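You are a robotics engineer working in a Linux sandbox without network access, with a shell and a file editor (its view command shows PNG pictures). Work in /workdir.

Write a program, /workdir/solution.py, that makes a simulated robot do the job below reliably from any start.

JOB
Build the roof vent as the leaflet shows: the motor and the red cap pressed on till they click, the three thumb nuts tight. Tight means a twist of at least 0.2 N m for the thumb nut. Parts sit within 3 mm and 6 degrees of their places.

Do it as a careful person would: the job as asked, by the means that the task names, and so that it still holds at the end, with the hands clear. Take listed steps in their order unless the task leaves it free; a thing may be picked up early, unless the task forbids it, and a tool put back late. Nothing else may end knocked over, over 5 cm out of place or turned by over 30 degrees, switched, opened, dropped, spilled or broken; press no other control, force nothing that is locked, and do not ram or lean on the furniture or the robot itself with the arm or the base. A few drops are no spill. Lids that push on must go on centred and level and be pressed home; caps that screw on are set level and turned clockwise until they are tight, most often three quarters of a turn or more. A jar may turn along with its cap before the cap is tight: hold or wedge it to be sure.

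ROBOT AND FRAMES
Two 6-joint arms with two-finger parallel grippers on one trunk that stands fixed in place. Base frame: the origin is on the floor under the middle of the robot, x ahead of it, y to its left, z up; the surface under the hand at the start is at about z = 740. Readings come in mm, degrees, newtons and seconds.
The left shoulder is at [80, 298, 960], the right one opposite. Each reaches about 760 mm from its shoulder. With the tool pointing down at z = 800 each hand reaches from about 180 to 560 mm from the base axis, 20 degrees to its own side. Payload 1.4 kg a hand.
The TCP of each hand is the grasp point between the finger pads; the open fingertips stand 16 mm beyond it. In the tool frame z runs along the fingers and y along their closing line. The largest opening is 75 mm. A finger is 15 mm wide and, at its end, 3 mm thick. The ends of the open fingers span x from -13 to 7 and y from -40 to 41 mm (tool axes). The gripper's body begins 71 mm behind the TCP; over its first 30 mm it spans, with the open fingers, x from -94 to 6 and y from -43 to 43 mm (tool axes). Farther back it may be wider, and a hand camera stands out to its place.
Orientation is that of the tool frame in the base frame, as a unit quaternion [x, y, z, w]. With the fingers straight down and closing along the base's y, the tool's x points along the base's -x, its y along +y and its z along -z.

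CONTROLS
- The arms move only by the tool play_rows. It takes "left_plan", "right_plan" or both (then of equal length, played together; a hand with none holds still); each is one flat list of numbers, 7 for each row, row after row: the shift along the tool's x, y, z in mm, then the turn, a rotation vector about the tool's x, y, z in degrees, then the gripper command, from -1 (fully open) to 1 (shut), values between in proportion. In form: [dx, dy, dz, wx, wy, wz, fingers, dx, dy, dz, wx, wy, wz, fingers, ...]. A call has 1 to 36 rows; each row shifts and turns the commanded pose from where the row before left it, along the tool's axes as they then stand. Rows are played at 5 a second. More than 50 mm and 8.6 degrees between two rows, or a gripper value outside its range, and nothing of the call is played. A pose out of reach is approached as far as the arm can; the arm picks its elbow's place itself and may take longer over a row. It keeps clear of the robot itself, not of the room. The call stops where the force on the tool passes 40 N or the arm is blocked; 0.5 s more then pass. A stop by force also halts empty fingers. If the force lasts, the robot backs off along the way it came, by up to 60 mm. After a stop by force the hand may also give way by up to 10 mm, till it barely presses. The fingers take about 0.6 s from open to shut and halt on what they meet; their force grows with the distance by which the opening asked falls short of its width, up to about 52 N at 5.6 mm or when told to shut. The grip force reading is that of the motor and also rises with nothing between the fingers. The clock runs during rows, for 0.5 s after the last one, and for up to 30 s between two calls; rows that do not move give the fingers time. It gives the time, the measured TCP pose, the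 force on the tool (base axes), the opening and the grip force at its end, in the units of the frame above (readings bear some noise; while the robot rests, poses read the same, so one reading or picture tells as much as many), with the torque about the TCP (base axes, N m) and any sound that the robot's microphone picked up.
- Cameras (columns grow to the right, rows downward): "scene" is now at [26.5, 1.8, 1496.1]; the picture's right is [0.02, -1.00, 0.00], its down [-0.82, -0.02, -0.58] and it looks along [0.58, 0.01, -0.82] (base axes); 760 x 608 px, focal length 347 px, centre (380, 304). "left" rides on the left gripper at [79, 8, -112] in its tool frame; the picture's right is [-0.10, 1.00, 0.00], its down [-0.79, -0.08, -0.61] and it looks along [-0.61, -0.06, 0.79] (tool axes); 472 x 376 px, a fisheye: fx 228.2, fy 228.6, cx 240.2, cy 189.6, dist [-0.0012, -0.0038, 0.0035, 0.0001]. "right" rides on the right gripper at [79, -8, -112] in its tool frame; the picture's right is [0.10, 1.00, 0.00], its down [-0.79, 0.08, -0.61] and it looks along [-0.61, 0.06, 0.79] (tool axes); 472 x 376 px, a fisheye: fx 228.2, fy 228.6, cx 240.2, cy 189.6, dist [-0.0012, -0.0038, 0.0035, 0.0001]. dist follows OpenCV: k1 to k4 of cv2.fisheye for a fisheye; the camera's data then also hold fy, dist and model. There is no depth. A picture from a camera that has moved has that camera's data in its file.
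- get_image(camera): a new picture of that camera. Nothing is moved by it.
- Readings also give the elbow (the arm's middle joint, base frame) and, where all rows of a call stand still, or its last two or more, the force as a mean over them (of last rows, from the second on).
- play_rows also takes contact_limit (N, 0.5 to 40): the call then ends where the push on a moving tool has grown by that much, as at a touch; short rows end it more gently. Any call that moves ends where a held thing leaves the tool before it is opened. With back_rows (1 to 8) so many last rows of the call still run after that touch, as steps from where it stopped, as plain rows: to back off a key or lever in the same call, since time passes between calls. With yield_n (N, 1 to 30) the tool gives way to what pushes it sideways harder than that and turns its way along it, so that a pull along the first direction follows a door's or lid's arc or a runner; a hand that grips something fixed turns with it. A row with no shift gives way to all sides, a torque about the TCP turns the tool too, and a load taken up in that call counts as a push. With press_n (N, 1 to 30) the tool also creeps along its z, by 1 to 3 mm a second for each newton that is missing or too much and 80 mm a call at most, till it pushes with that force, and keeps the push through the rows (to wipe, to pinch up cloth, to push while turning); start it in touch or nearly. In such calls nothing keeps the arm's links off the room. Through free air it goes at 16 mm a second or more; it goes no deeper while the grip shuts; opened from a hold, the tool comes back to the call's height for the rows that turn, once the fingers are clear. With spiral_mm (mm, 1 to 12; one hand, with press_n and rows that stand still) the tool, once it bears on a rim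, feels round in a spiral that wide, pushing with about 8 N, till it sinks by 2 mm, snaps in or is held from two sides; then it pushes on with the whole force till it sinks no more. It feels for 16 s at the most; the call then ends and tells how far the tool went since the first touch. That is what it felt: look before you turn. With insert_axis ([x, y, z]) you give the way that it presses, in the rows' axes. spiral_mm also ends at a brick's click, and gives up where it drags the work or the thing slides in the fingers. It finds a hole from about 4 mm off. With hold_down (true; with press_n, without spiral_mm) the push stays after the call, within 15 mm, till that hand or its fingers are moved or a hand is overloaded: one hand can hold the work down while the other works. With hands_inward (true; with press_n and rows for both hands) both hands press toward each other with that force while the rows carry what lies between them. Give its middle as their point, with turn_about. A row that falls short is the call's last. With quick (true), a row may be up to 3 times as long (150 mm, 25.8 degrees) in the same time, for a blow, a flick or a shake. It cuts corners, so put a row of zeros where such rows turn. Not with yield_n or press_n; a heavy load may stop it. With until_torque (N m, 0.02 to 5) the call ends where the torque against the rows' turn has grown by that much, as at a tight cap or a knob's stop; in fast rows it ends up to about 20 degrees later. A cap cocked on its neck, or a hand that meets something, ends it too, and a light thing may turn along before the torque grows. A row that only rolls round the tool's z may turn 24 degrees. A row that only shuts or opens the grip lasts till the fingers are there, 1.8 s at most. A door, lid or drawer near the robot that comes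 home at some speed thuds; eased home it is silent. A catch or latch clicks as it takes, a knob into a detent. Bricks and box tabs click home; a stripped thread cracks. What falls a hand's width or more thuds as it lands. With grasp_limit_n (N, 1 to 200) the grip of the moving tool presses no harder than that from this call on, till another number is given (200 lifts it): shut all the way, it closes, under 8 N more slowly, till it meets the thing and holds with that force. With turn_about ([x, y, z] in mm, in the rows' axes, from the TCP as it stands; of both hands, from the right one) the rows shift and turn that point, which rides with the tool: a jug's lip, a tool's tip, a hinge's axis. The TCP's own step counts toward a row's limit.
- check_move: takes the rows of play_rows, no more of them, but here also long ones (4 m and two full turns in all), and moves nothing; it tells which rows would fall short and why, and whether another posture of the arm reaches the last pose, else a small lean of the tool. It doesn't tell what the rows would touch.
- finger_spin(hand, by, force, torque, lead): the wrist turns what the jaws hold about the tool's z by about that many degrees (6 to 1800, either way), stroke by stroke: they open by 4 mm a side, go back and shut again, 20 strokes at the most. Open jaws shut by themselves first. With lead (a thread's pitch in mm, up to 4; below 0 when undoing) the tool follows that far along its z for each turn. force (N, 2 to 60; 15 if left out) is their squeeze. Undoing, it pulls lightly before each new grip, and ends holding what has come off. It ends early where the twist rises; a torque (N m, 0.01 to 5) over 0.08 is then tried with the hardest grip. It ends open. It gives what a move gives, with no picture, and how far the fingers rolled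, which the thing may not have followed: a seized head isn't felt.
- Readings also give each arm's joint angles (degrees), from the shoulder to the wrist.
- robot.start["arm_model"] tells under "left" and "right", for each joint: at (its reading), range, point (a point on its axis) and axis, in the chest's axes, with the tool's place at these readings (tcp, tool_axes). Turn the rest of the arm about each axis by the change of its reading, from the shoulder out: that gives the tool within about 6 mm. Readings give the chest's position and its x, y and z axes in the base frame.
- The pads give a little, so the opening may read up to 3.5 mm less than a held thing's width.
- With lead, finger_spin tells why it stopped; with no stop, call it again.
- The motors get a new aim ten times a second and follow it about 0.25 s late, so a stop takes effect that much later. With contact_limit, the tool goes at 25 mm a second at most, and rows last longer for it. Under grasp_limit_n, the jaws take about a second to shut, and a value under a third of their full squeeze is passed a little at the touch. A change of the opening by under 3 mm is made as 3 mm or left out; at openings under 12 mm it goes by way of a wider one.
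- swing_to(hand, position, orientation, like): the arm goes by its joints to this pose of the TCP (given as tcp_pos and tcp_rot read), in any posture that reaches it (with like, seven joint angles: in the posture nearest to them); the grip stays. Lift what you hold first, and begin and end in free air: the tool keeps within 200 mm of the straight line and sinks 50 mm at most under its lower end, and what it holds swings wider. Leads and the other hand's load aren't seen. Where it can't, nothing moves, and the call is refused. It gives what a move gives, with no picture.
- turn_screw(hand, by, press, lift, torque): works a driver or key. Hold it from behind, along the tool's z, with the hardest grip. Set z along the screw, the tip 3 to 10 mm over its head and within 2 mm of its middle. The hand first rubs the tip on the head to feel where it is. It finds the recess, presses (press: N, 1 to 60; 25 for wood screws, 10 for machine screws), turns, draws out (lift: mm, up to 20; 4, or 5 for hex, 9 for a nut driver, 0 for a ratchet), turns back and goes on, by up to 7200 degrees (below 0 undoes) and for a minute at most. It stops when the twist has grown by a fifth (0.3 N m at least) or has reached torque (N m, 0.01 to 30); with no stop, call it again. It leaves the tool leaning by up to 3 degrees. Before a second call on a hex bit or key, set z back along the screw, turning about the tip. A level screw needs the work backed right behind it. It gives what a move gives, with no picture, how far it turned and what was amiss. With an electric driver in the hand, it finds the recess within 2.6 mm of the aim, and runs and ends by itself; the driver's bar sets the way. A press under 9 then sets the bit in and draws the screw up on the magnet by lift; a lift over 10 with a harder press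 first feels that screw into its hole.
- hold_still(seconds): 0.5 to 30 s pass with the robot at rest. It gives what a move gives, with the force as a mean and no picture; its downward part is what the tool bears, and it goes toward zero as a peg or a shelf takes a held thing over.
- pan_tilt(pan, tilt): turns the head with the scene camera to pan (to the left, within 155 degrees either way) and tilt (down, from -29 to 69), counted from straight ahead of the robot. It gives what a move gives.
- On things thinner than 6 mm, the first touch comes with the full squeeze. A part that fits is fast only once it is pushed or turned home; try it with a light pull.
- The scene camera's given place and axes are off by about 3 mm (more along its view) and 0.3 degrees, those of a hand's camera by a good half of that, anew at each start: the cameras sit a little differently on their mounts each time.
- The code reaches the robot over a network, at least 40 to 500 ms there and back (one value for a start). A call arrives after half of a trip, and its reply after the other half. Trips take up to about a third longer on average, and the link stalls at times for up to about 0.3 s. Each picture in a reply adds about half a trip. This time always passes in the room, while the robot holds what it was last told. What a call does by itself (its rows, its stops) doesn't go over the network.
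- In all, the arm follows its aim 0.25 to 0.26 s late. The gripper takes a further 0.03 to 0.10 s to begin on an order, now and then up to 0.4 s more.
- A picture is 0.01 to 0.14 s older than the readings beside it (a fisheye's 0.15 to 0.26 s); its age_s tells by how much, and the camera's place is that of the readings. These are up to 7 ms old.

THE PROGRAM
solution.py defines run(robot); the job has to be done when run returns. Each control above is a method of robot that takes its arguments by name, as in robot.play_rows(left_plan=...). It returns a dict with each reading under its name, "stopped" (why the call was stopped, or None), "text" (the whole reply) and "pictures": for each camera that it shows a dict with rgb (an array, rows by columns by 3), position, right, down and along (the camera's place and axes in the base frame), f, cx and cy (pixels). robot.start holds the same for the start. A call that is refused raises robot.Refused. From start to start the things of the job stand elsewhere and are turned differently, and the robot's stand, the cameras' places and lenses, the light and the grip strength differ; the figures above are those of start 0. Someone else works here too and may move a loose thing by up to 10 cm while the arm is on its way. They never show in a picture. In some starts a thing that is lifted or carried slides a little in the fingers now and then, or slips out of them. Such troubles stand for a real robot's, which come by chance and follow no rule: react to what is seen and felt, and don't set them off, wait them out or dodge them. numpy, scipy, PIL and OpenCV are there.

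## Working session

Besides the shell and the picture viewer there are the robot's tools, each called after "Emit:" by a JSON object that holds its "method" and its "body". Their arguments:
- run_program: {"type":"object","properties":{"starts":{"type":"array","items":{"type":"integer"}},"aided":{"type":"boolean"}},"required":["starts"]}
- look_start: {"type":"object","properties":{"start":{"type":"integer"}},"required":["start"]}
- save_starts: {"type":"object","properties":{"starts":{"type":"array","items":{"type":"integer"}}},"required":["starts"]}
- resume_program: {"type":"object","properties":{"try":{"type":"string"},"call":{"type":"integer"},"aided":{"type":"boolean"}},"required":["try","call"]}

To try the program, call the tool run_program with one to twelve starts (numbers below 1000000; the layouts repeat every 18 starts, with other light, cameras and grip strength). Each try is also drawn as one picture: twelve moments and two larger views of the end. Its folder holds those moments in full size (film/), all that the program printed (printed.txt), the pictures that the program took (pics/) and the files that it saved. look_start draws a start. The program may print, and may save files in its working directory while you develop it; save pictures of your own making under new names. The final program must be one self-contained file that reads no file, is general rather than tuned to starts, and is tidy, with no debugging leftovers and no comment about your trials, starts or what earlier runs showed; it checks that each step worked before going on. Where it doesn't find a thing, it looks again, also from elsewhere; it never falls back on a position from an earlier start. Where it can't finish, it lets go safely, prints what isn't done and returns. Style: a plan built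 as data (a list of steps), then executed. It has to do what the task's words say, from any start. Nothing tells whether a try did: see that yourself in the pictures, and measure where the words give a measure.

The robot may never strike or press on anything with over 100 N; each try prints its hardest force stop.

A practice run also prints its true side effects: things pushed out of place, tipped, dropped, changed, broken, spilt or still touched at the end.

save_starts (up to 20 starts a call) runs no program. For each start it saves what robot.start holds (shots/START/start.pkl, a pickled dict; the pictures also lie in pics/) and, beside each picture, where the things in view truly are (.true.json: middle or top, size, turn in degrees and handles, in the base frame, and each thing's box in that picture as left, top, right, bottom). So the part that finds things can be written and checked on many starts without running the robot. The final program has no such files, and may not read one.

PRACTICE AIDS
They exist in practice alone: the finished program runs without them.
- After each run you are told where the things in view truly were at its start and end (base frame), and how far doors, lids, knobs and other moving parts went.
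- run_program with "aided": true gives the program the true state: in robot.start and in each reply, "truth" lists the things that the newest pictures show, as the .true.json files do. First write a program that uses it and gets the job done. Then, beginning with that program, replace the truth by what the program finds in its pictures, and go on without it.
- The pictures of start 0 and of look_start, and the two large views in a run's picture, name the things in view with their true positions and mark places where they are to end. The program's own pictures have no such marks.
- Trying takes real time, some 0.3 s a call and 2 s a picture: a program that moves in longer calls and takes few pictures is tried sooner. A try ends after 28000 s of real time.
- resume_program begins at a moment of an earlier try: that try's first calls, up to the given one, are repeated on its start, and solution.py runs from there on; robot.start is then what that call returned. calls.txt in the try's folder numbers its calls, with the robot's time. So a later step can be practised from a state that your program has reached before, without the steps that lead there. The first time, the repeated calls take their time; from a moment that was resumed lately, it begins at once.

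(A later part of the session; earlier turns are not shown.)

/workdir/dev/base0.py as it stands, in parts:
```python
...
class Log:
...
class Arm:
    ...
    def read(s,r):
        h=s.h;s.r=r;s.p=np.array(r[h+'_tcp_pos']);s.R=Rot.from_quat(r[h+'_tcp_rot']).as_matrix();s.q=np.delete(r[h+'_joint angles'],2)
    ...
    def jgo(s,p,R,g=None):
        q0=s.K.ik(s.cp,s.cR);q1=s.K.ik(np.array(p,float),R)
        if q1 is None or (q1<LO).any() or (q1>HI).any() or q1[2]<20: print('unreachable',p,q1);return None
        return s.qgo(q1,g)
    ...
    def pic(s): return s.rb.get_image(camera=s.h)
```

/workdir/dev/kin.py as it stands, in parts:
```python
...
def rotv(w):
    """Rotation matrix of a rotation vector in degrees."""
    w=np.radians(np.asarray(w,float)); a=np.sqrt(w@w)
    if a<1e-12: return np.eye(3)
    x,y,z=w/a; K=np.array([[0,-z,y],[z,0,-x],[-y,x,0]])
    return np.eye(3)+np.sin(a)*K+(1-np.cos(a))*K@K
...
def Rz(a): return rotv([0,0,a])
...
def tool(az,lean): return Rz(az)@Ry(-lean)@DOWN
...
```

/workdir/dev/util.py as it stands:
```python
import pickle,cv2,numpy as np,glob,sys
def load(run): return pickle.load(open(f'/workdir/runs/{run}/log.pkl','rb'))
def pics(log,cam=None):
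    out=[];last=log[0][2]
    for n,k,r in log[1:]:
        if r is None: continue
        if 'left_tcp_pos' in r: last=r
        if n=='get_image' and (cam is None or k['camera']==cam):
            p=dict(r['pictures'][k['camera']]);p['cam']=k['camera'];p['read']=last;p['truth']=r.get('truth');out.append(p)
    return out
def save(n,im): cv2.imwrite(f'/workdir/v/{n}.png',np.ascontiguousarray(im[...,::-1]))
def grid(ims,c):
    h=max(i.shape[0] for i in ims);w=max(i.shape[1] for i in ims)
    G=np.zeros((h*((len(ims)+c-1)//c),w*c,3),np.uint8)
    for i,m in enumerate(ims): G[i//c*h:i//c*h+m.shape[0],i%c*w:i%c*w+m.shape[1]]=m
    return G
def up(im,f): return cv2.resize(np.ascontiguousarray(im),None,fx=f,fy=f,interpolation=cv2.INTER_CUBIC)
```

View /workdir/v/a.png

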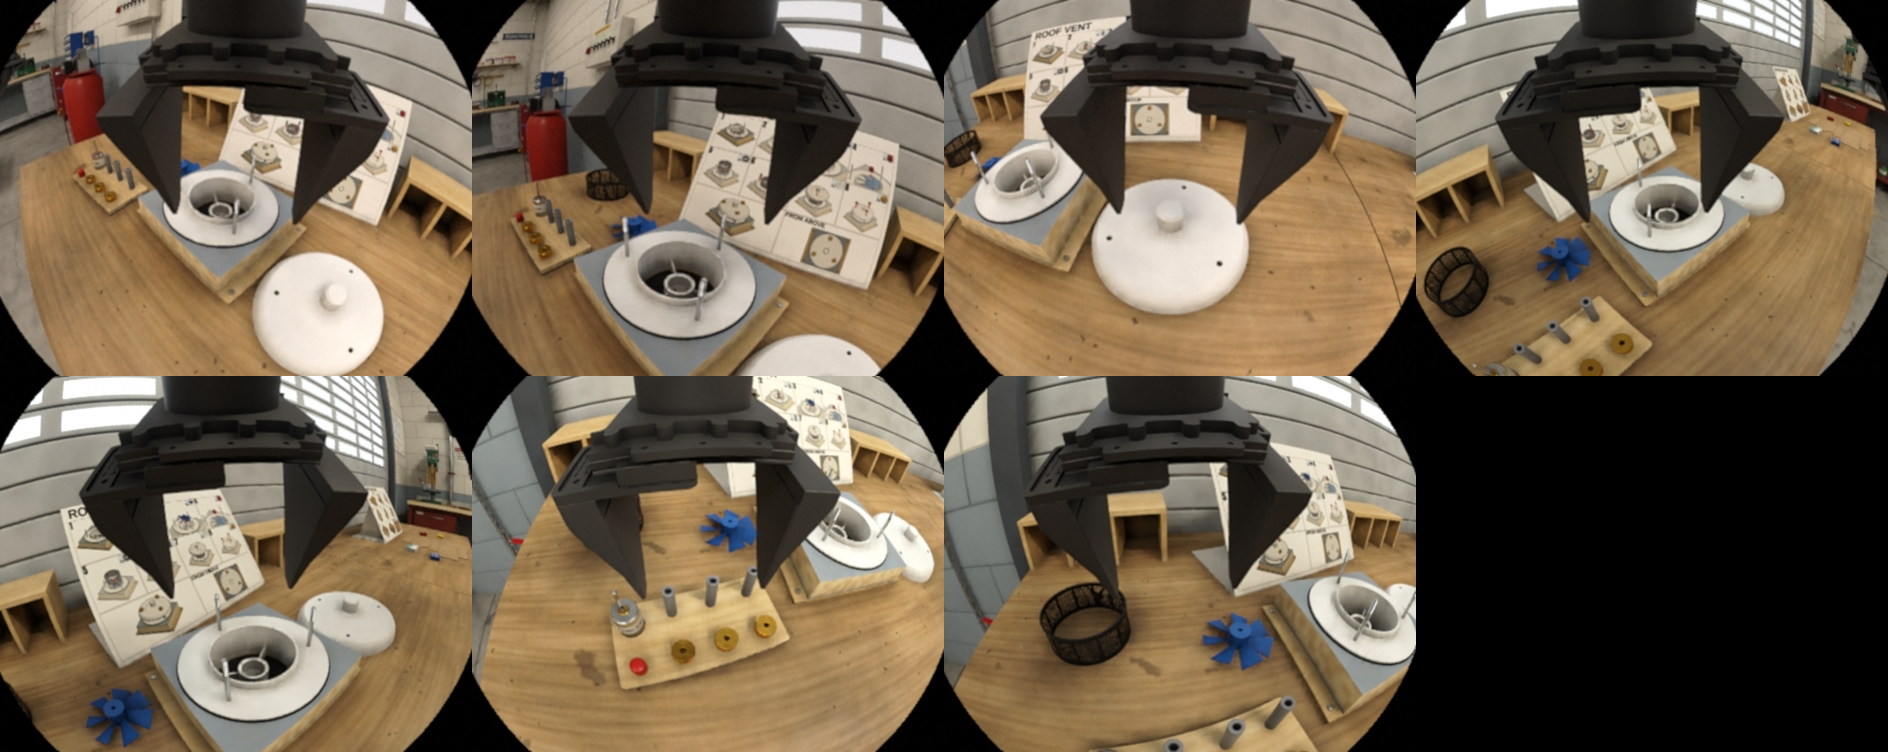

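```bash
cd /workdir; cat > dev/cam.py <<'E'
class Cam:
    """A picture with its lens and pose (columns of R: right, down, along)."""
    def __init__(s,d):
        s.rgb=np.asarray(d['rgb']);s.p=np.array(d['position'],float)
        u,_,v=np.linalg.svd(np.array([d['right'],d['down'],d['along']],float).T);s.R=u@v
        s.f=np.array([d['f'],d.get('fy',d['f'])]);s.c=np.array([d['cx'],d['cy']])-.5
        s.k=np.array(d['dist']) if d.get('model')=='fisheye' else None
    def warp(s,t):
        t2=t*t;k=s.k
        return t*(1+t2*(k[0]+t2*(k[1]+t2*(k[2]+t2*k[3]))))
    def px(s,X,p=None,R=None):
        Y=(np.asarray(X,float)-(s.p if p is None else p))@(s.R if R is None else R)
        if s.k is None: return Y[...,:2]/Y[...,2:]*s.f+s.c
        r=np.hypot(Y[...,0],Y[...,1])+1e-9
        return Y[...,:2]*(s.warp(np.arctan2(r,Y[...,2]))/r)[...,None]*s.f+s.c
    def ray(s,uv):
        m=(np.asarray(uv,float)-s.c)/s.f
        if s.k is None: d=np.concatenate([m,np.ones_like(m[...,:1])],-1)
        else:
            r=np.linalg.norm(m,axis=-1,keepdims=True)+1e-9;t=r.copy()
            for _ in range(4): t+=r-s.warp(t)
            d=np.concatenate([m/r*np.sin(t),np.cos(t)],-1)
        return (d/np.linalg.norm(d,axis=-1,keepdims=True))@s.R.T
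    def at_z(s,uv,z):
        d=s.ray(uv);return s.p+d*((z-s.p[2])/d[...,2:])
E
cat > dev/all.py <<'E'
import sys;sys.path.insert(0,'/workdir/dev')
from util import *
for f in ('kin','cam'): exec(open(f'/workdir/dev/{f}.py').read())
E
python3 -c "
exec(open('dev/all.py').read())
c=Cam(pics(load('002_start0')) [0]) if 0 else None
import json
d=json.load(open('runs/002_start0/pics/004_scene.json'));d['rgb']=0;c=Cam(d)
f=lambda x,y:np.array([200+(x+.5)/4-.5,110+(y+.5)/4-.5])
print('board',c.at_z(f(527,878),746),c.at_z(f(932,883),746),c.at_z(f(557,630),746),c.at_z(f(915,628),746))
for z in (780,790,800): print(z,[c.at_z(f(*p),z)[:2] for p in [(557,838),(903,843),(582,580),(891,586),(733,708),(735,608),(625,745),(840,750)]])
print(c.at_z(f(165,938),770),c.at_z(f(420,900),767),c.at_z(f(1100,735),796),c.at_z(f(457,665),764))
ims=[]
for s in range(9):
    c=Cam(pics(load(f'004_start{s}'))[0])
    X,Y=np.meshgrid(np.arange(500,-420,-2.),np.arange(850,320,-2.))
    uv=c.px(np.stack([Y,X,0*X+790],-1)).astype(np.float32)
    im=cv2.remap(c.rgb,uv[...,0],uv[...,1],cv2.INTER_CUBIC)
    for x in (500,600,700): cv2.line(im,(0,(850-x)//2),(460,(850-x)//2),(255,0,0),1)
    cv2.line(im,(250,0),(250,300),(255,0,0),1)
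    ims.append(im)
save('a',grid(ims,3))
"
```

```text
board [476.83 134.2  746.  ] [ 479.44 -120.69  746.  ] [683.98 134.44 746.  ] [ 692.2  -122.13  746.  ]
780 [array([485.4, 112.8]), array([486.99, -99.22]), array([701.13, 115.15]), array([ 700.75, -101.91]), array([589.37,   6.78]), array([677.36,   7.06]), array([557.43,  75.65]), array([556.83, -62.49])]
790 [array([478.99, 111.25]), array([480.56, -97.81]), array([691.71, 113.57]), array([ 691.33, -100.46]), array([581.51,   6.71]), array([668.27,   6.99]), array([550.01,  74.61]), array([549.43, -61.6 ])]
800 [array([472.59, 109.7 ]), array([474.13, -96.4 ]), array([682.29, 111.98]), array([681.92, -99.02]), array([573.65,   6.64]), array([659.18,   6.91]), array([542.6 ,  73.58]), array([542.02, -60.7 ])]
[415.79 340.1  770.  ] [447.12 193.68 767.  ] [ 560.82 -225.66  796.  ] [634.75 196.9  764.  ]
```

View /workdir/v/a.png

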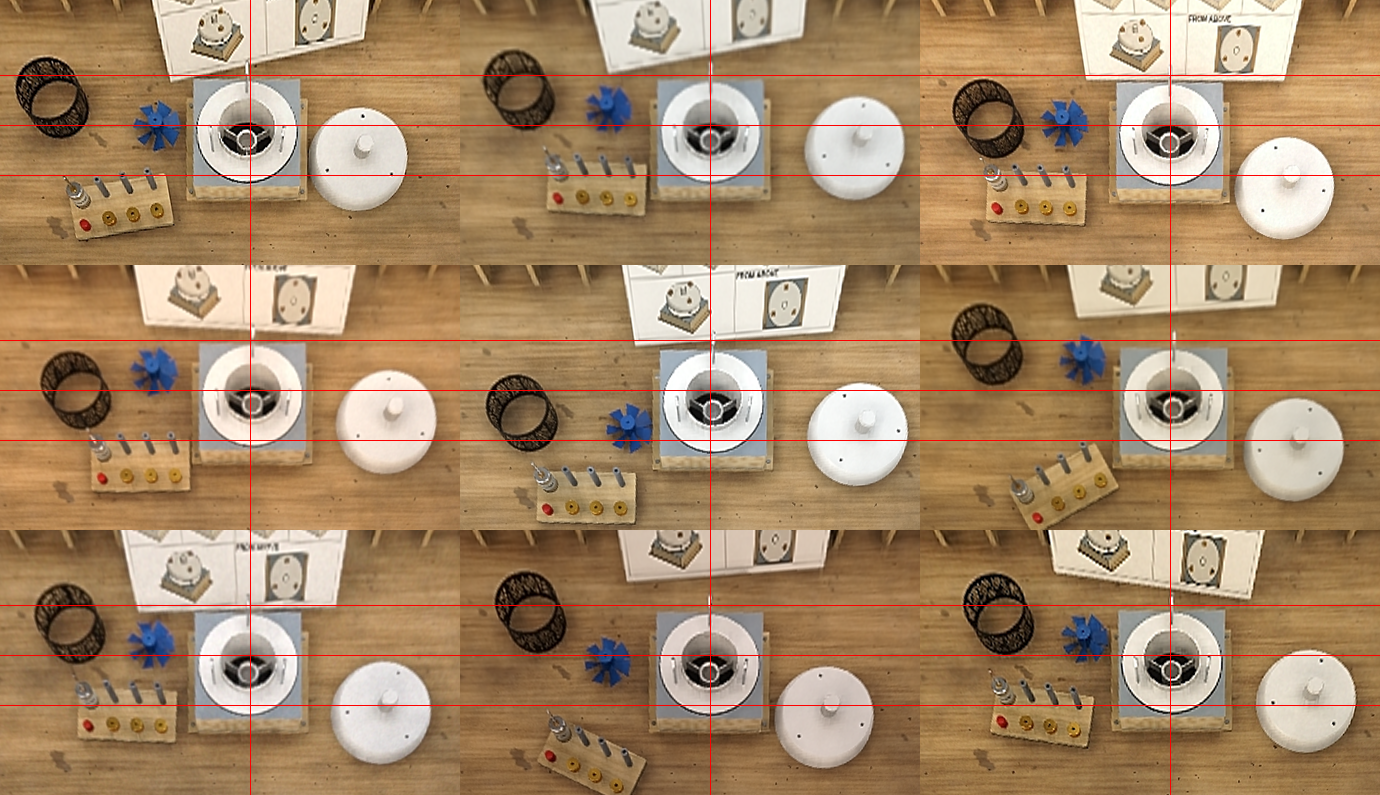

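```bash
cd /workdir; cat > dev/e2.py <<'E'
def run(robot):
    rb=Log(robot);L,R=Arm(rb,'left'),Arm(rb,'right')
    R.jgo([260,-400,1000],tool(-10,0));L.jgo([230,470,1000],tool(30,0))
    rb.pan_tilt(pan=5,tilt=52)
    rb.get_image(camera='scene')
    # leaflet
    R.jgo([600,-100,1020],tool(15,70))
    R.jgo([750,-70,1020],tool(10,85));R.pic()
    R.jgo([735,10,1020],tool(15,85));R.pic()
    R.jgo([690,-40,960],tool(15,60));R.pic()
    for p,a,l in [([570,-10,920],30,40),([620,-20,920],0,55),([600,10,910],60,55),([560,0,880],15,40),([590,-30,960],25,45)]:
        R.jgo(p,tool(a,l));R.pic()
    R.jgo([500,-200,920],tool(0,25))
    for p,a,l in [([530,-236,860],0,20),([560,-236,830],0,40),([545,-236,830],-40,45)]:
        R.jgo(p,tool(a,l));R.pic()
    R.jgo([500,-236,920],tool(0,25))
    R.jgo([330,-160,900],tool(70,45))
    L.jgo([400,60,900],tool(0,45));R.pic();L.pic()
    L.jgo([400,60,900],tool(0,45),g=1);R.pic();L.pic()
    L.jgo([400,60,900],tool(0,0),g=0);R.pic();L.pic()
    R.jgo([260,-400,1000],tool(-10,0))
    L.jgo([450,100,950],tool(-20,30),g=-1)
    for p,a,l in [([570,10,920],-30,40),([620,20,920],0,55),([600,-10,910],-60,55),([560,0,880],-15,40),([590,30,960],-25,45)]:
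        L.jgo(p,tool(a,l));L.pic()
    L.jgo([560,190,900],tool(-10,35))
    for p,a,l in [([627,190,835],-10,35),([650,190,830],-10,45),([667,397,850],10,45),([500,320,880],0,30),([480,340,860],10,40),([450,310,850],10,10),([425,300,800],10,40)]:
        L.jgo(p,tool(a,l));L.pic()
    rb.save()
E
cat dev/kin.py dev/base0.py dev/e2.py > solution.py
python3 -c "
exec(open('dev/all.py').read())
ims=[]
for s in range(9,18):
    c=Cam(pickle.load(open(f'shots/{s}/start.pkl','rb'))['pictures']['scene'])
    X,Y=np.meshgrid(np.arange(500,-420,-2.),np.arange(850,320,-2.))
    uv=c.px(np.stack([Y,X,0*X+790],-1)).astype(np.float32)
    im=cv2.remap(c.rgb,uv[...,0],uv[...,1],cv2.INTER_CUBIC)
    for x in (500,600,700): cv2.line(im,(0,(850-x)//2),(460,(850-x)//2),(255,0,0),1)
    cv2.line(im,(250,0),(250,300),(255,0,0),1)
    ims.append(im)
save('a',grid(ims,3))
"
```

```text
(no output)
```

Emit:
{"method": "run_program", "body": {"starts": [0], "aided": true}}

```text
start 0: the program ran to its end; ended at 101 s after 66 calls; force stops 0; side effects: none; picture: runs/005_start0/film.png
truly, at the start (base frame, mm): fan wheel middle [627.0, 190.0, 752.0], turned -73.0 degrees; fly screen middle [667.0, 397.0, 764.0], turned -61.0 degrees; vent dome middle [559.0, -236.0, 768.0], turned -93.0 degrees; spacer sleeve middle [479.0, 293.0, 777.0], turned -80.0 degrees; spacer sleeve middle [488.0, 244.0, 777.0], turned -80.0 degrees; spacer sleeve middle [496.0, 195.0, 777.0], turned -80.0 degrees; fan motor middle [467.0, 344.0, 786.0], turned -80.0 degrees; shaft cap middle [411.0, 334.0, 761.0], turned -80.0 degrees; thumb nut middle [424.0, 284.0, 759.0], turned -80.0 degrees; thumb nut middle [432.0, 235.0, 759.0], turned -80.0 degrees; thumb nut middle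 [441.0, 185.0, 759.0], turned -80.0 degrees; parts board middle [456.0, 264.0, 752.0], turned -80.0 degrees
truly, at the end (base frame, mm): fan wheel middle [627.0, 190.0, 752.0], turned -73.0 degrees; fly screen middle [667.0, 397.0, 764.0], turned -61.0 degrees; vent dome middle [559.0, -236.0, 768.0], turned -93.0 degrees; spacer sleeve middle [479.0, 293.0, 777.0], turned -80.0 degrees; spacer sleeve middle [488.0, 244.0, 777.0], turned -80.0 degrees; spacer sleeve middle [496.0, 195.0, 777.0], turned -80.0 degrees; fan motor middle [467.0, 344.0, 786.0], turned -80.0 degrees; shaft cap middle [411.0, 334.0, 761.0], turned -80.0 degrees; thumb nut middle [424.0, 284.0, 759.0], turned -80.0 degrees; thumb nut middle [432.0, 235.0, 759.0], turned -80.0 degrees; thumb nut middle [441.0, 185.0, 759.0], turned -80.0 degrees; parts board middle [456.0, 264.0, 752.0], turned -80.0 degrees
```

View /workdir/v/a.png

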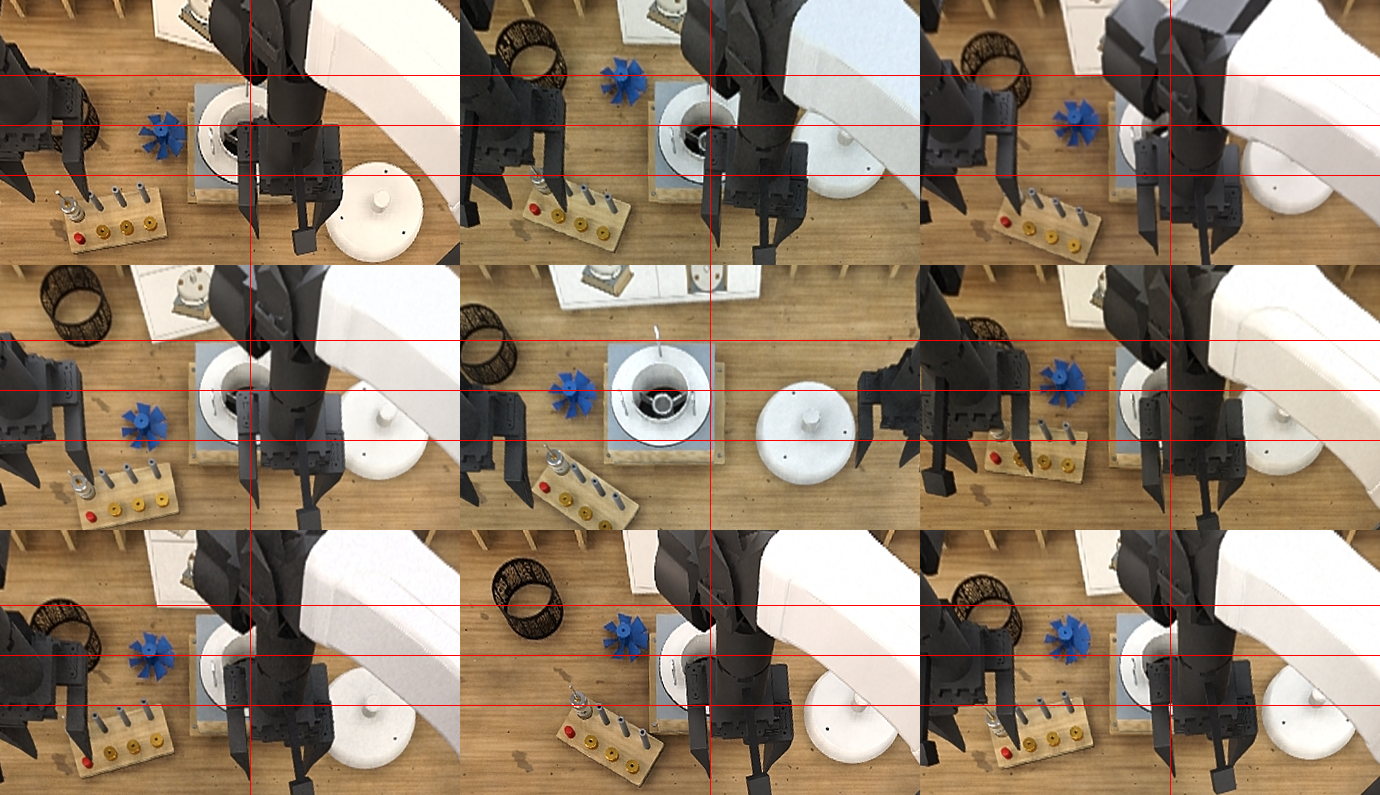

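```bash
cd /workdir; cat runs/005_start0/printed.txt; python3 -c "
exec(open('dev/all.py').read())
P=pics(load('005_start0'))
print(len(P))
save('a',grid([up(p['rgb'][::-1,::-1][120:376,60:420],2.6) for p in P[1:3]],2))
save('b',grid([p['rgb'][::-1,::-1] for p in P[4:20]],4))
"
```

```text
30
```

View /workdir/v/a.png

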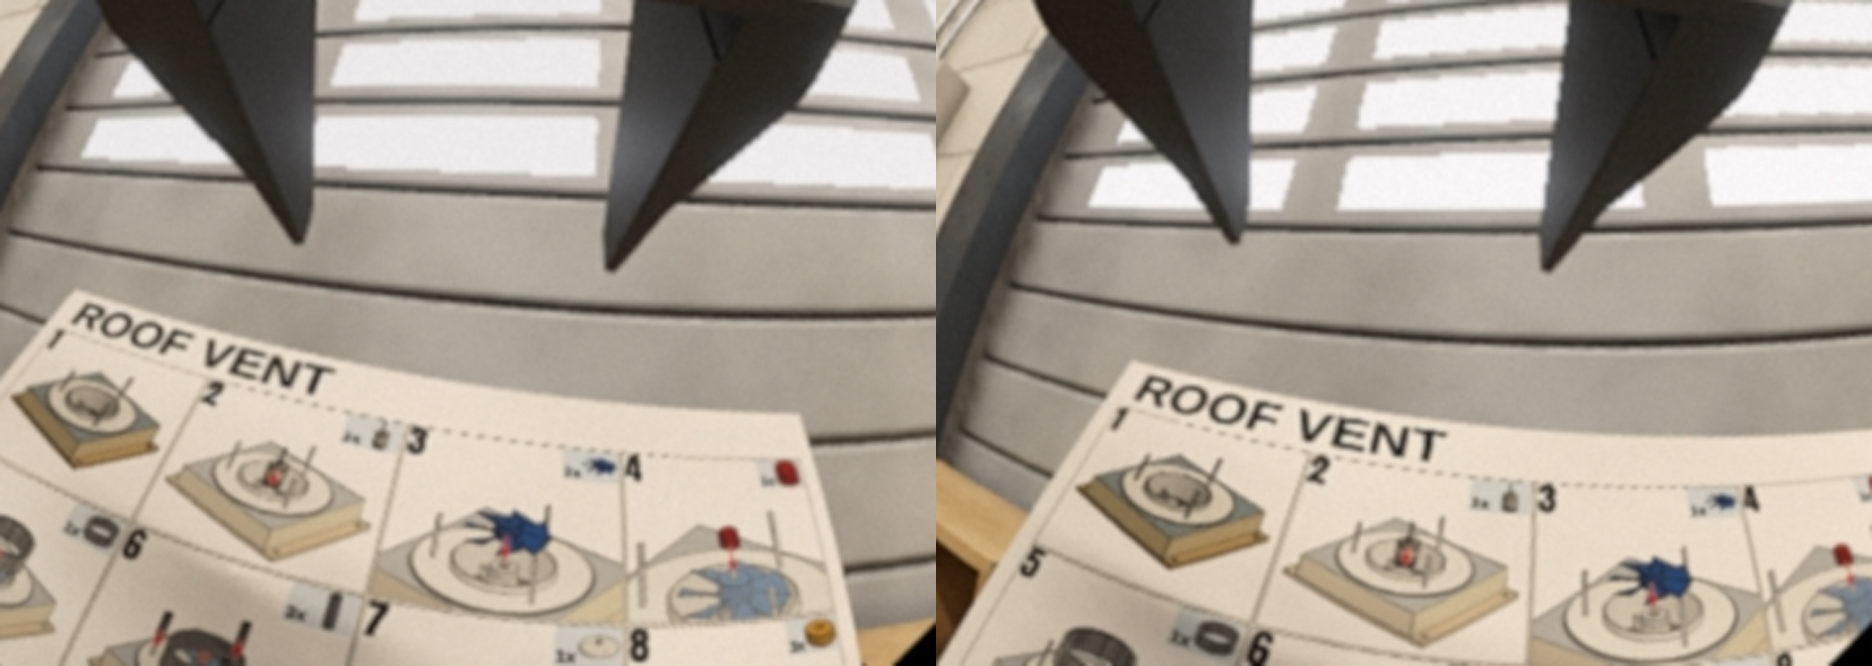

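View /workdir/v/b.png

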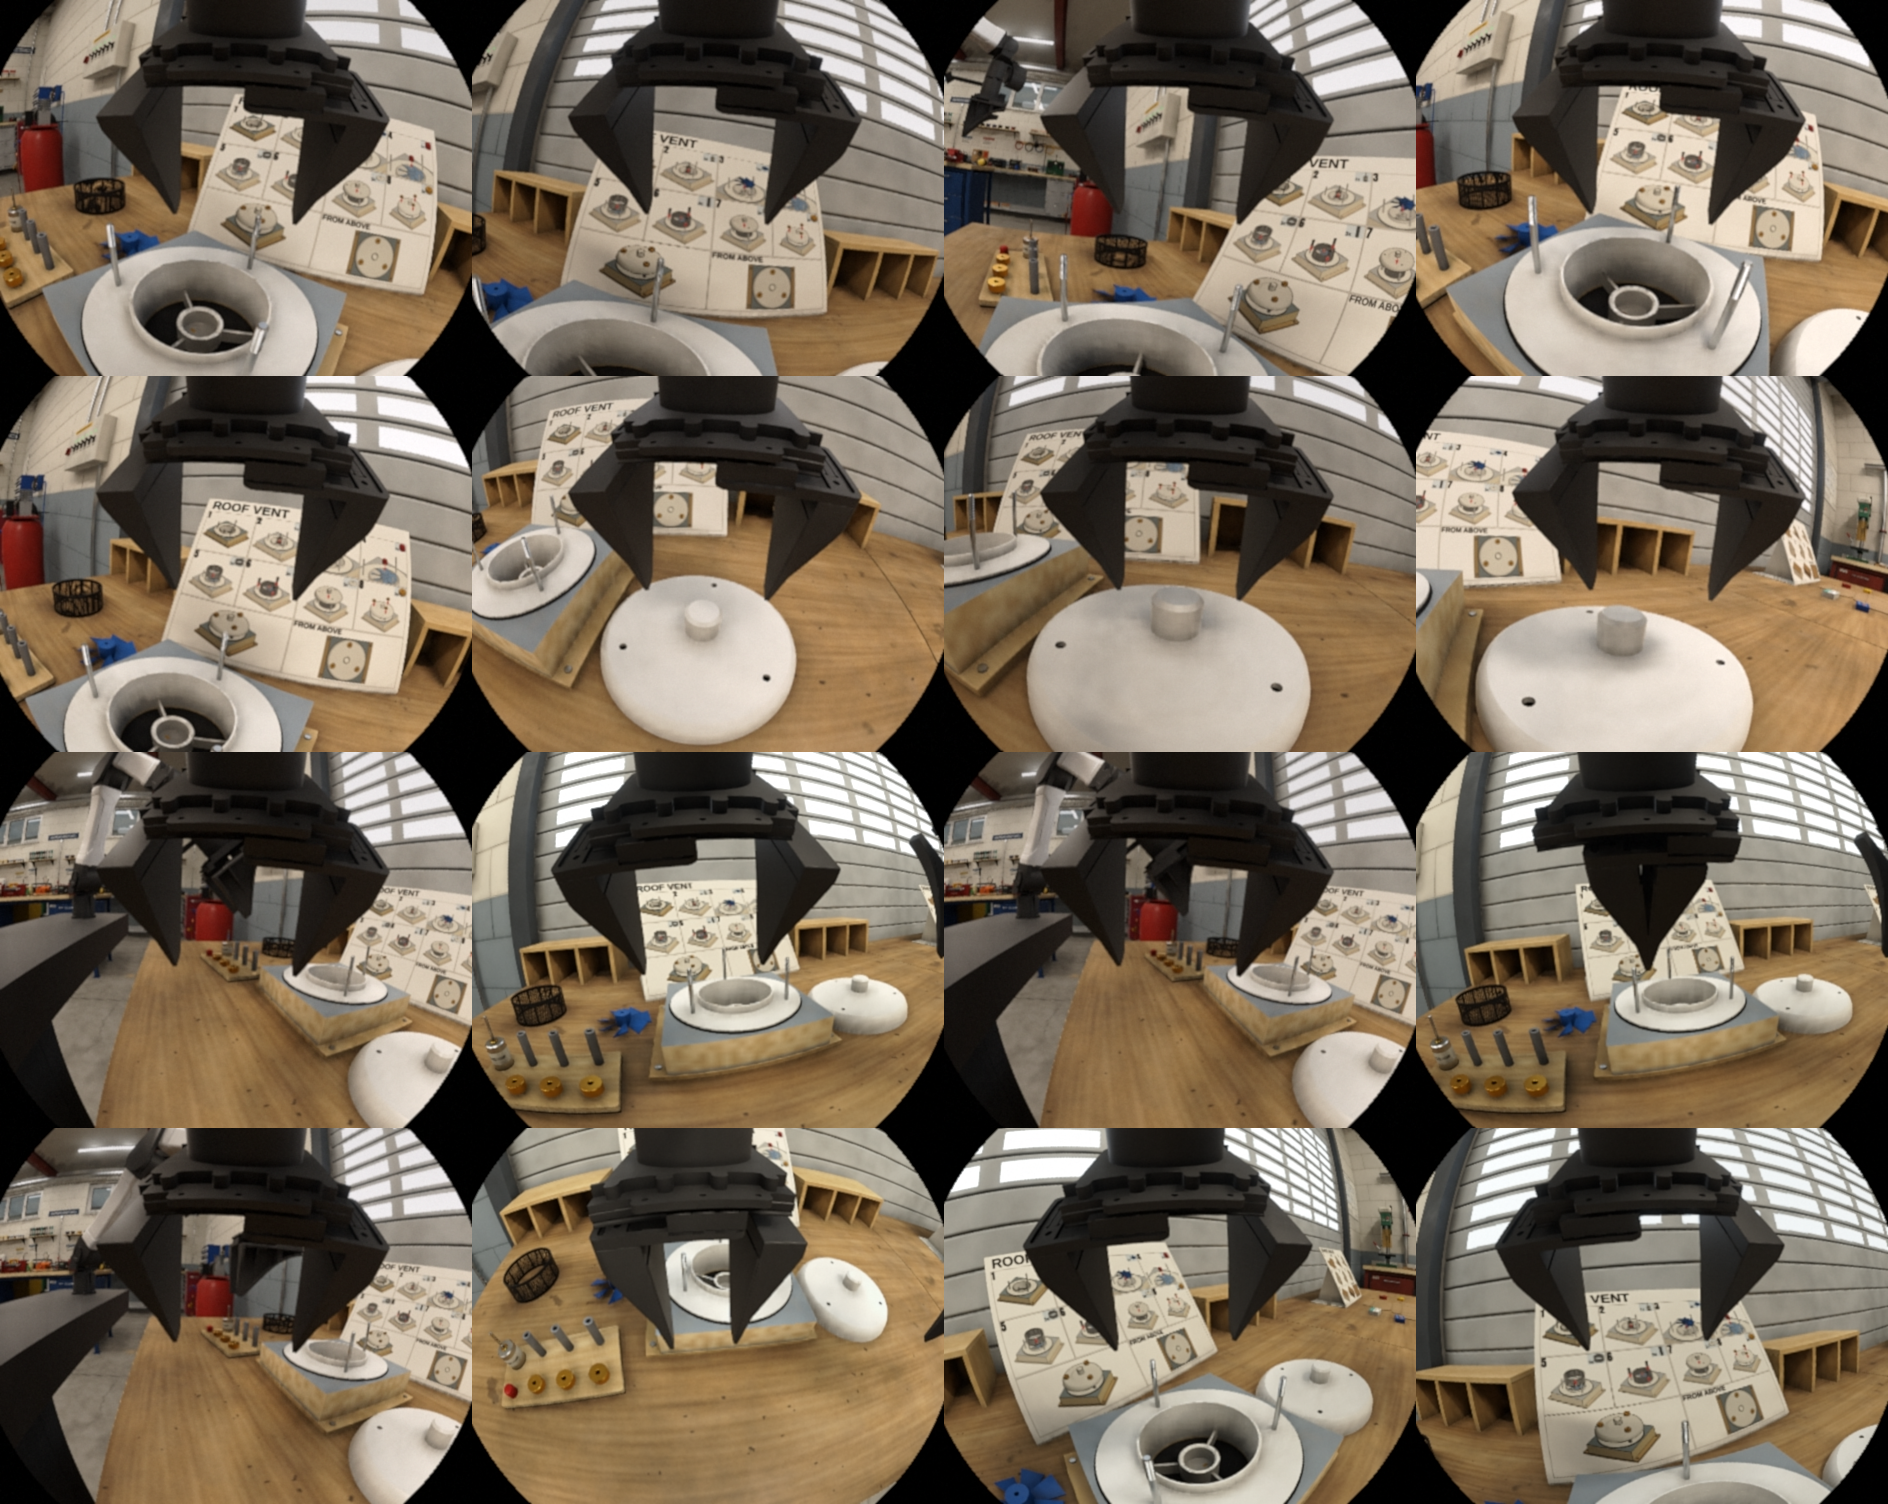

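```bash
cd /workdir; python3 -c "
exec(open('dev/all.py').read())
P=pics(load('005_start0'))
f=lambda i,y0,y1,x0,x1,k:up(P[i]['rgb'][::-1,::-1][y0:y1,x0:x1],k)
save('a',grid([f(23,176,376,100,340,2.5),f(25,176,376,100,340,2.5),f(27,176,376,100,340,2.5),f(28,140,340,100,340,2.5),f(29,150,350,100,340,2.5),f(7,176,376,100,340,2.5)],3))
"
```

```text
(no output)
```

View /workdir/v/a.png

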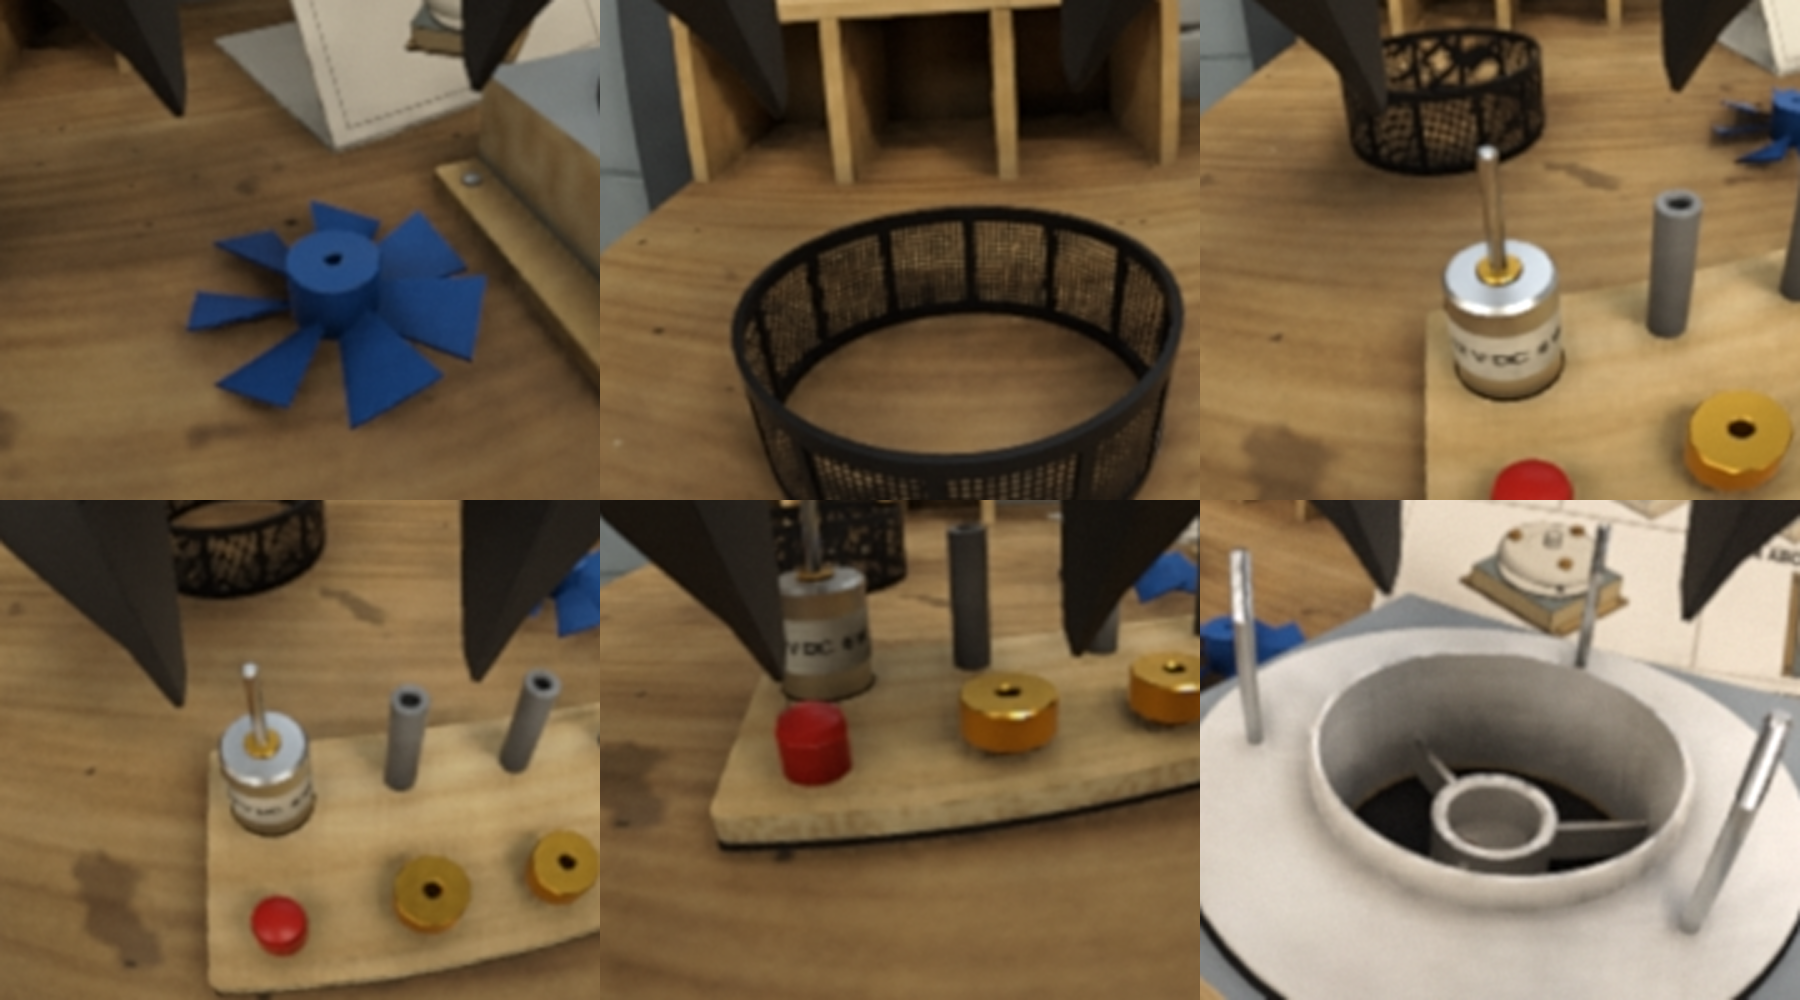

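```bash
cd /workdir; cat > dev/fit0.py <<'E'
exec(open('/workdir/dev/all.py').read())
from scipy.ndimage import map_coordinates
UP=np.array([0,0,1.])
def circle(r,z,n=60,c=(0,0),a0=0,a1=360):
    a=np.radians(a0+(np.arange(n)+.5)/n*(a1-a0));u=np.stack([np.cos(a),np.sin(a),0*a],1)
    return u*r+[c[0],c[1],z],np.stack([-u[:,1],u[:,0],0*a],1)
def line(a,b,n=20):
    a,b=np.array(a,float),np.array(b,float);t=(np.arange(n)[:,None]+.5)/n
    return a+(b-a)*t,np.tile((b-a)/np.linalg.norm(b-a),(n,1))
def sides(c,r,z0,z1,eye,n=10,r1=None):
    d=np.array([eye[0]-c[0],eye[1]-c[1]]);D=np.linalg.norm(d);d/=D;q=np.array([-d[1],d[0]]);k=min(r/D,.99)
    r1=r if r1 is None else r1
    u=d*k+q*np.sqrt(1-k*k);v=d*k-q*np.sqrt(1-k*k);c=np.array(c[:2])
    A=line([*(c+u*r),z0],[*(c+u*r1),z1],n);B=line([*(c+v*r1),z1],[*(c+v*r),z0],n)
    return np.vstack([A[0],B[0]]),np.vstack([A[1],B[1]])
def hidden(X,eye,solids,eps=.6):
    d=eye-X;L=np.linalg.norm(d,axis=1);out=np.zeros(len(X),bool)
    for cx,cy,r,z0,z1,tube in solids:
        o=X[:,:2]-[cx,cy];a=(d[:,:2]**2).sum(1);b=(o*d[:,:2]).sum(1);disc=b*b-a*((o*o).sum(1)-r*r)
        s=np.sqrt(np.maximum(disc,0));t0,t1=(-b-s)/a,(-b+s)/a
        u=np.sort([(z0-X[:,2])/d[:,2],(z1-X[:,2])/d[:,2]],0);lo=np.maximum(u[0],eps/L);hi=np.minimum(u[1],1)
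        if tube: out|=(disc>0)&(((t0>lo)&(t0<hi))|((t1>lo)&(t1<hi)))
        else: out|=(disc>0)&(np.minimum(hi,t1)>np.maximum(lo,t0))
    return out
def prep(c):
    im=c.rgb.astype(np.float32);c.im=im
    c.ch={'L':im.mean(2),'B':(im[...,2]-im[...,0])*1.5}
    dark=(cv2.GaussianBlur(im.max(2),(0,0),1)<75).astype(np.uint8)
    c.mask=np.zeros(im.shape[:2],bool)
    if c.k is not None:
        n,lab=cv2.connectedComponents(cv2.morphologyEx(dark,cv2.MORPH_OPEN,np.ones((3,3))))
        m=(lab==lab[360,236]);Y,X=np.mgrid[:376,:472];m|=np.hypot(X-c.c[0],Y-c.c[1])>245
        c.mask=cv2.dilate(m.astype(np.uint8),np.ones((7,7)))>0
    return c
def normals(c,X,T):
    uv=c.px(X);t=c.px(X+T*.1)-uv;t/=np.linalg.norm(t,axis=1,keepdims=True)+1e-12
    return uv,np.stack([-t[:,1],t[:,0]],1)
def inside(c,uv,m=3):
    h,w=c.mask.shape;ok=(uv[:,0]>m)&(uv[:,0]<w-1-m)&(uv[:,1]>m)&(uv[:,1]<h-1-m)
    i=np.clip(np.round(uv).astype(int),0,[w-1,h-1]);return ok&~c.mask[i[:,1],i[:,0]]
def search(c,uv,n,kind,reach):
    s=np.arange(-reach-1.5,reach+1.51,.5);t=np.stack([n[:,1],-n[:,0]],1)
    G=0
    im=c.im if kind[0]=='A' else c.ch[kind[0]]
    for o in (-1,0,1):
        P=(uv[:,None]+n[:,None]*s[None,:,None]+t[:,None]*o).astype(np.float32)
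        G=G+cv2.remap(im,P[...,0],P[...,1],cv2.INTER_CUBIC,borderMode=cv2.BORDER_REPLICATE)/3
    g=(G[:,4:]-G[:,:-4])/2;s=s[2:-2]
    g=np.sqrt((g**2).mean(2)) if kind[0]=='A' else g*(1 if kind[1]=='+' else -1)
    pk=(g[:,1:-1]>=g[:,:-2])&(g[:,1:-1]>g[:,2:])
    sc=np.where(pk,g[:,1:-1],0)*np.exp(-.5*(s[1:-1]/reach)**2);i=sc.argmax(1)+1;k=np.arange(len(uv))
    a,b,d=g[k,i-1],g[k,i],g[k,i+1]
    off=s[i]+.25*(a-d)/np.minimum(a-2*b+d,-1e-6)
    return off,np.where(sc.max(1)>2.5,b,0)
G0=dict(px=105,py=105,zp=790,rf=99,zf=795,zg=792,rci=53,rco=56,zc=810,rho=20,rhi=16.5,zh=780,rs=78,zs=865,a1=120,a2=-120,r0=3,rs1=78,rs2=78)
def vent(g,eye,sol=None):
    F=[];az=np.degrees(np.arctan2(eye[1],eye[0]));px,py,zp=g['px'],g['py'],g['zp']
    C=[(px,-py,zp),(px,py,zp),(-px,py,zp),(-px,-py,zp)]
    for i in range(4): F.append(('plinth','B-',*line(C[i],C[(i+1)%4],24)))
    h=np.degrees(np.arccos(min(1,g['rf']/np.hypot(*eye[:2])))) if np.hypot(*eye[:2])>g['rf'] else 0
    if sol is not None: h=sol
    F.append(('ffar','L-',*circle(g['rf'],g['zf'],50,a0=az+h+25,a1=az+360-h-25)))
    F.append(('fnear','L-',*circle(g['rf'],g['zg'],30,a0=az-h-1,a1=az+h+1)))
    F.append(('cnear','L+',*circle(g['rci'],g['zc'],30,a0=az-70,a1=az+70)))
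    F.append(('cfar','L+',*circle(g['rci'],g['zc'],30,a0=az+70,a1=az+290)))
    F.append(('hout','L-',*circle(g['rho'],g['zh'],24,a0=az+70,a1=az+290)))
    F.append(('hin','L+',*circle(g['rhi'],g['zh'],24)))
    S=[(0,0,g['rci']+.7,740,g['zc']-.3,1),(0,0,g['rco'],740,g['zc']-3,1),(0,0,g['rf']-1,g['zg'],g['zf']-.5,1)]
    for a,r in ((0,g['rs']),(g['a1'],g['rs1']),(g['a2'],g['rs2'])):
        c=r*np.array([np.cos(np.radians(a)),np.sin(np.radians(a))])
        F.append(('stud','A',*sides(c,g['r0'],g['zf']+3,g['zs']-2,eye,12)))
        sg=np.degrees(np.arctan2(eye[1]-c[1],eye[0]-c[0]))+(180 if eye[2]>g['zs'] else 0)
        F.append(('stop','A',*circle(g['r0'],g['zs'],3,c,sg-25,sg+25)))
        S.append((c[0],c[1],g['r0']-.3,g['zf'],g['zs']-.5,0))
    return F,S,h
def draw(c,F,S,k=3,V=np.zeros(3)):
    im=up(c.rgb,k)
    for f in F:
        X=f[2][~hidden(f[2],c.p-V,S)]
        for u in c.px(X+V): cv2.circle(im,tuple(np.round(((u+.5)*k-.5)*16).astype(int)),16,(255,0,0),-1,cv2.LINE_AA,4)
    return im[::-1,::-1] if c.k is not None else im
def gn(res,x,prior,it=4,scale=.5):
    for _ in range(it):
        r=res(x);J=np.stack([(res(x+1e-3*e)-r)/1e-3 for e in np.eye(len(x))],1)
        w=1/(1+(r/scale)**2)/scale**2;H=J.T@(J*w[:,None])+np.diag(prior**-2.)
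        x=x-np.linalg.solve(H,J.T@(w*r)+x*prior**-2.)
    return x,H,res(x)
def measure(c,F,S,V,reach):
    out=[]
    for j,(nm,kind,X,T) in enumerate(F):
        uv,n=normals(c,X+V,T);ok=inside(c,uv)&~hidden(X,c.p-V,S)
        if not ok.any(): continue
        off,st=search(c,uv[ok],n[ok],kind,reach);k=st>0
        out.append((j,np.flatnonzero(ok)[k],(uv[ok]+n[ok]*off[:,None])[k],n[ok][k]))
    return out
def coarse(c,F,S,V,rng=7):
    best=None;E=[]
    for nm,kind,X,T in F:
        if kind[0]=='A': continue
        ok=~hidden(X,c.p-V,S);E.append((kind,X[ok]+V,T[ok]))
    for sig,step,rg in ((3,1,rng),(1.5,.4,1.2)):
        gr={k:[cv2.Sobel(cv2.GaussianBlur(v,(0,0),sig),cv2.CV_32F,*o)*sig/8*~c.mask for o in((1,0),(0,1))] for k,v in c.ch.items()}
        best=(-1e9,)
        for roll in np.arange(-min(rg,4),min(rg,4)+.01,step*2):
            R0=c.R;c.R=R0@Rz(roll);a=np.arange(-rg,rg+.01,step/1.5);W=[rotv([x,y,0]) for x in a for y in a];sc=np.zeros(len(W))
            for kind,X,T in E:
                if not len(X): continue
                uv,n=normals(c,X,T);Y=(X-c.p)@c.R
                U=c.px(np.einsum('nj,wjk->wnk',Y,np.array(W)),np.zeros(3),np.eye(3)).astype(np.float32)
                gx,gy=[cv2.remap(g,U[...,0],U[...,1],cv2.INTER_LINEAR) for g in gr[kind[0]]]
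                sc+=np.clip((gx*n[:,0]+gy*n[:,1])*(1 if kind[1]=='+' else -1),-6,14).sum(1)
            if sc.max()>best[0]: best=(sc.max(),c.R@W[sc.argmax()])
            c.R=R0
        c.R=best[1]
def track(c,g,V,reaches=(6,4,3,2,2),pr=(8,8,8,4,4,4)):
    p0,R0=c.p.copy(),c.R.copy();x=np.zeros(6)
    for reach in reaches:
        F,S,h=vent(g,c.p-V);M=measure(c,F,S,V,reach)
        X=np.vstack([F[j][2][i] for j,i,_,_ in M])+V;U=np.vstack([m[2] for m in M]);N=np.vstack([m[3] for m in M])
        x,H,r=gn(lambda x:((c.px(X,p0+x[:3],rotv(x[3:])@R0)-U)*N).sum(1),x,np.array(pr,float),scale=reach/4)
        c.p,c.R=p0+x[:3],rotv(x[3:])@R0
    return r,H
E
cat > dev/t1.py <<'E'
exec(open('/workdir/dev/fit0.py').read())
P=pics(load('005_start0'));V=np.array([575,0,0.]);ims=[]
for i in (0,4,7,15,17,18):
    c=prep(Cam(P[i]));F,S,_=vent(G0,c.p-V);coarse(c,F,S,V,6 if i else 1);r,H=track(c,G0,V);F,S,_=vent(G0,c.p-V)
    im=draw(c,F,S,2 if i else 4,V);ims.append(im[300:752,170:800] if i else im[900:1350,1300:1930]);print(i,len(r),np.median(abs(r)))
save('a',grid(ims,3))
E
time python3 dev/t1.py
```

```text
0 363 0.4877909694422161
4 232 0.6043179219264064
7 201 0.7205119740087764
15 238 0.5187353242269737
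17 127 0.5062742522565347
18 247 0.5822073683199899
real	0m2.592s
user	0m2.544s
sys	0m0.142s
```

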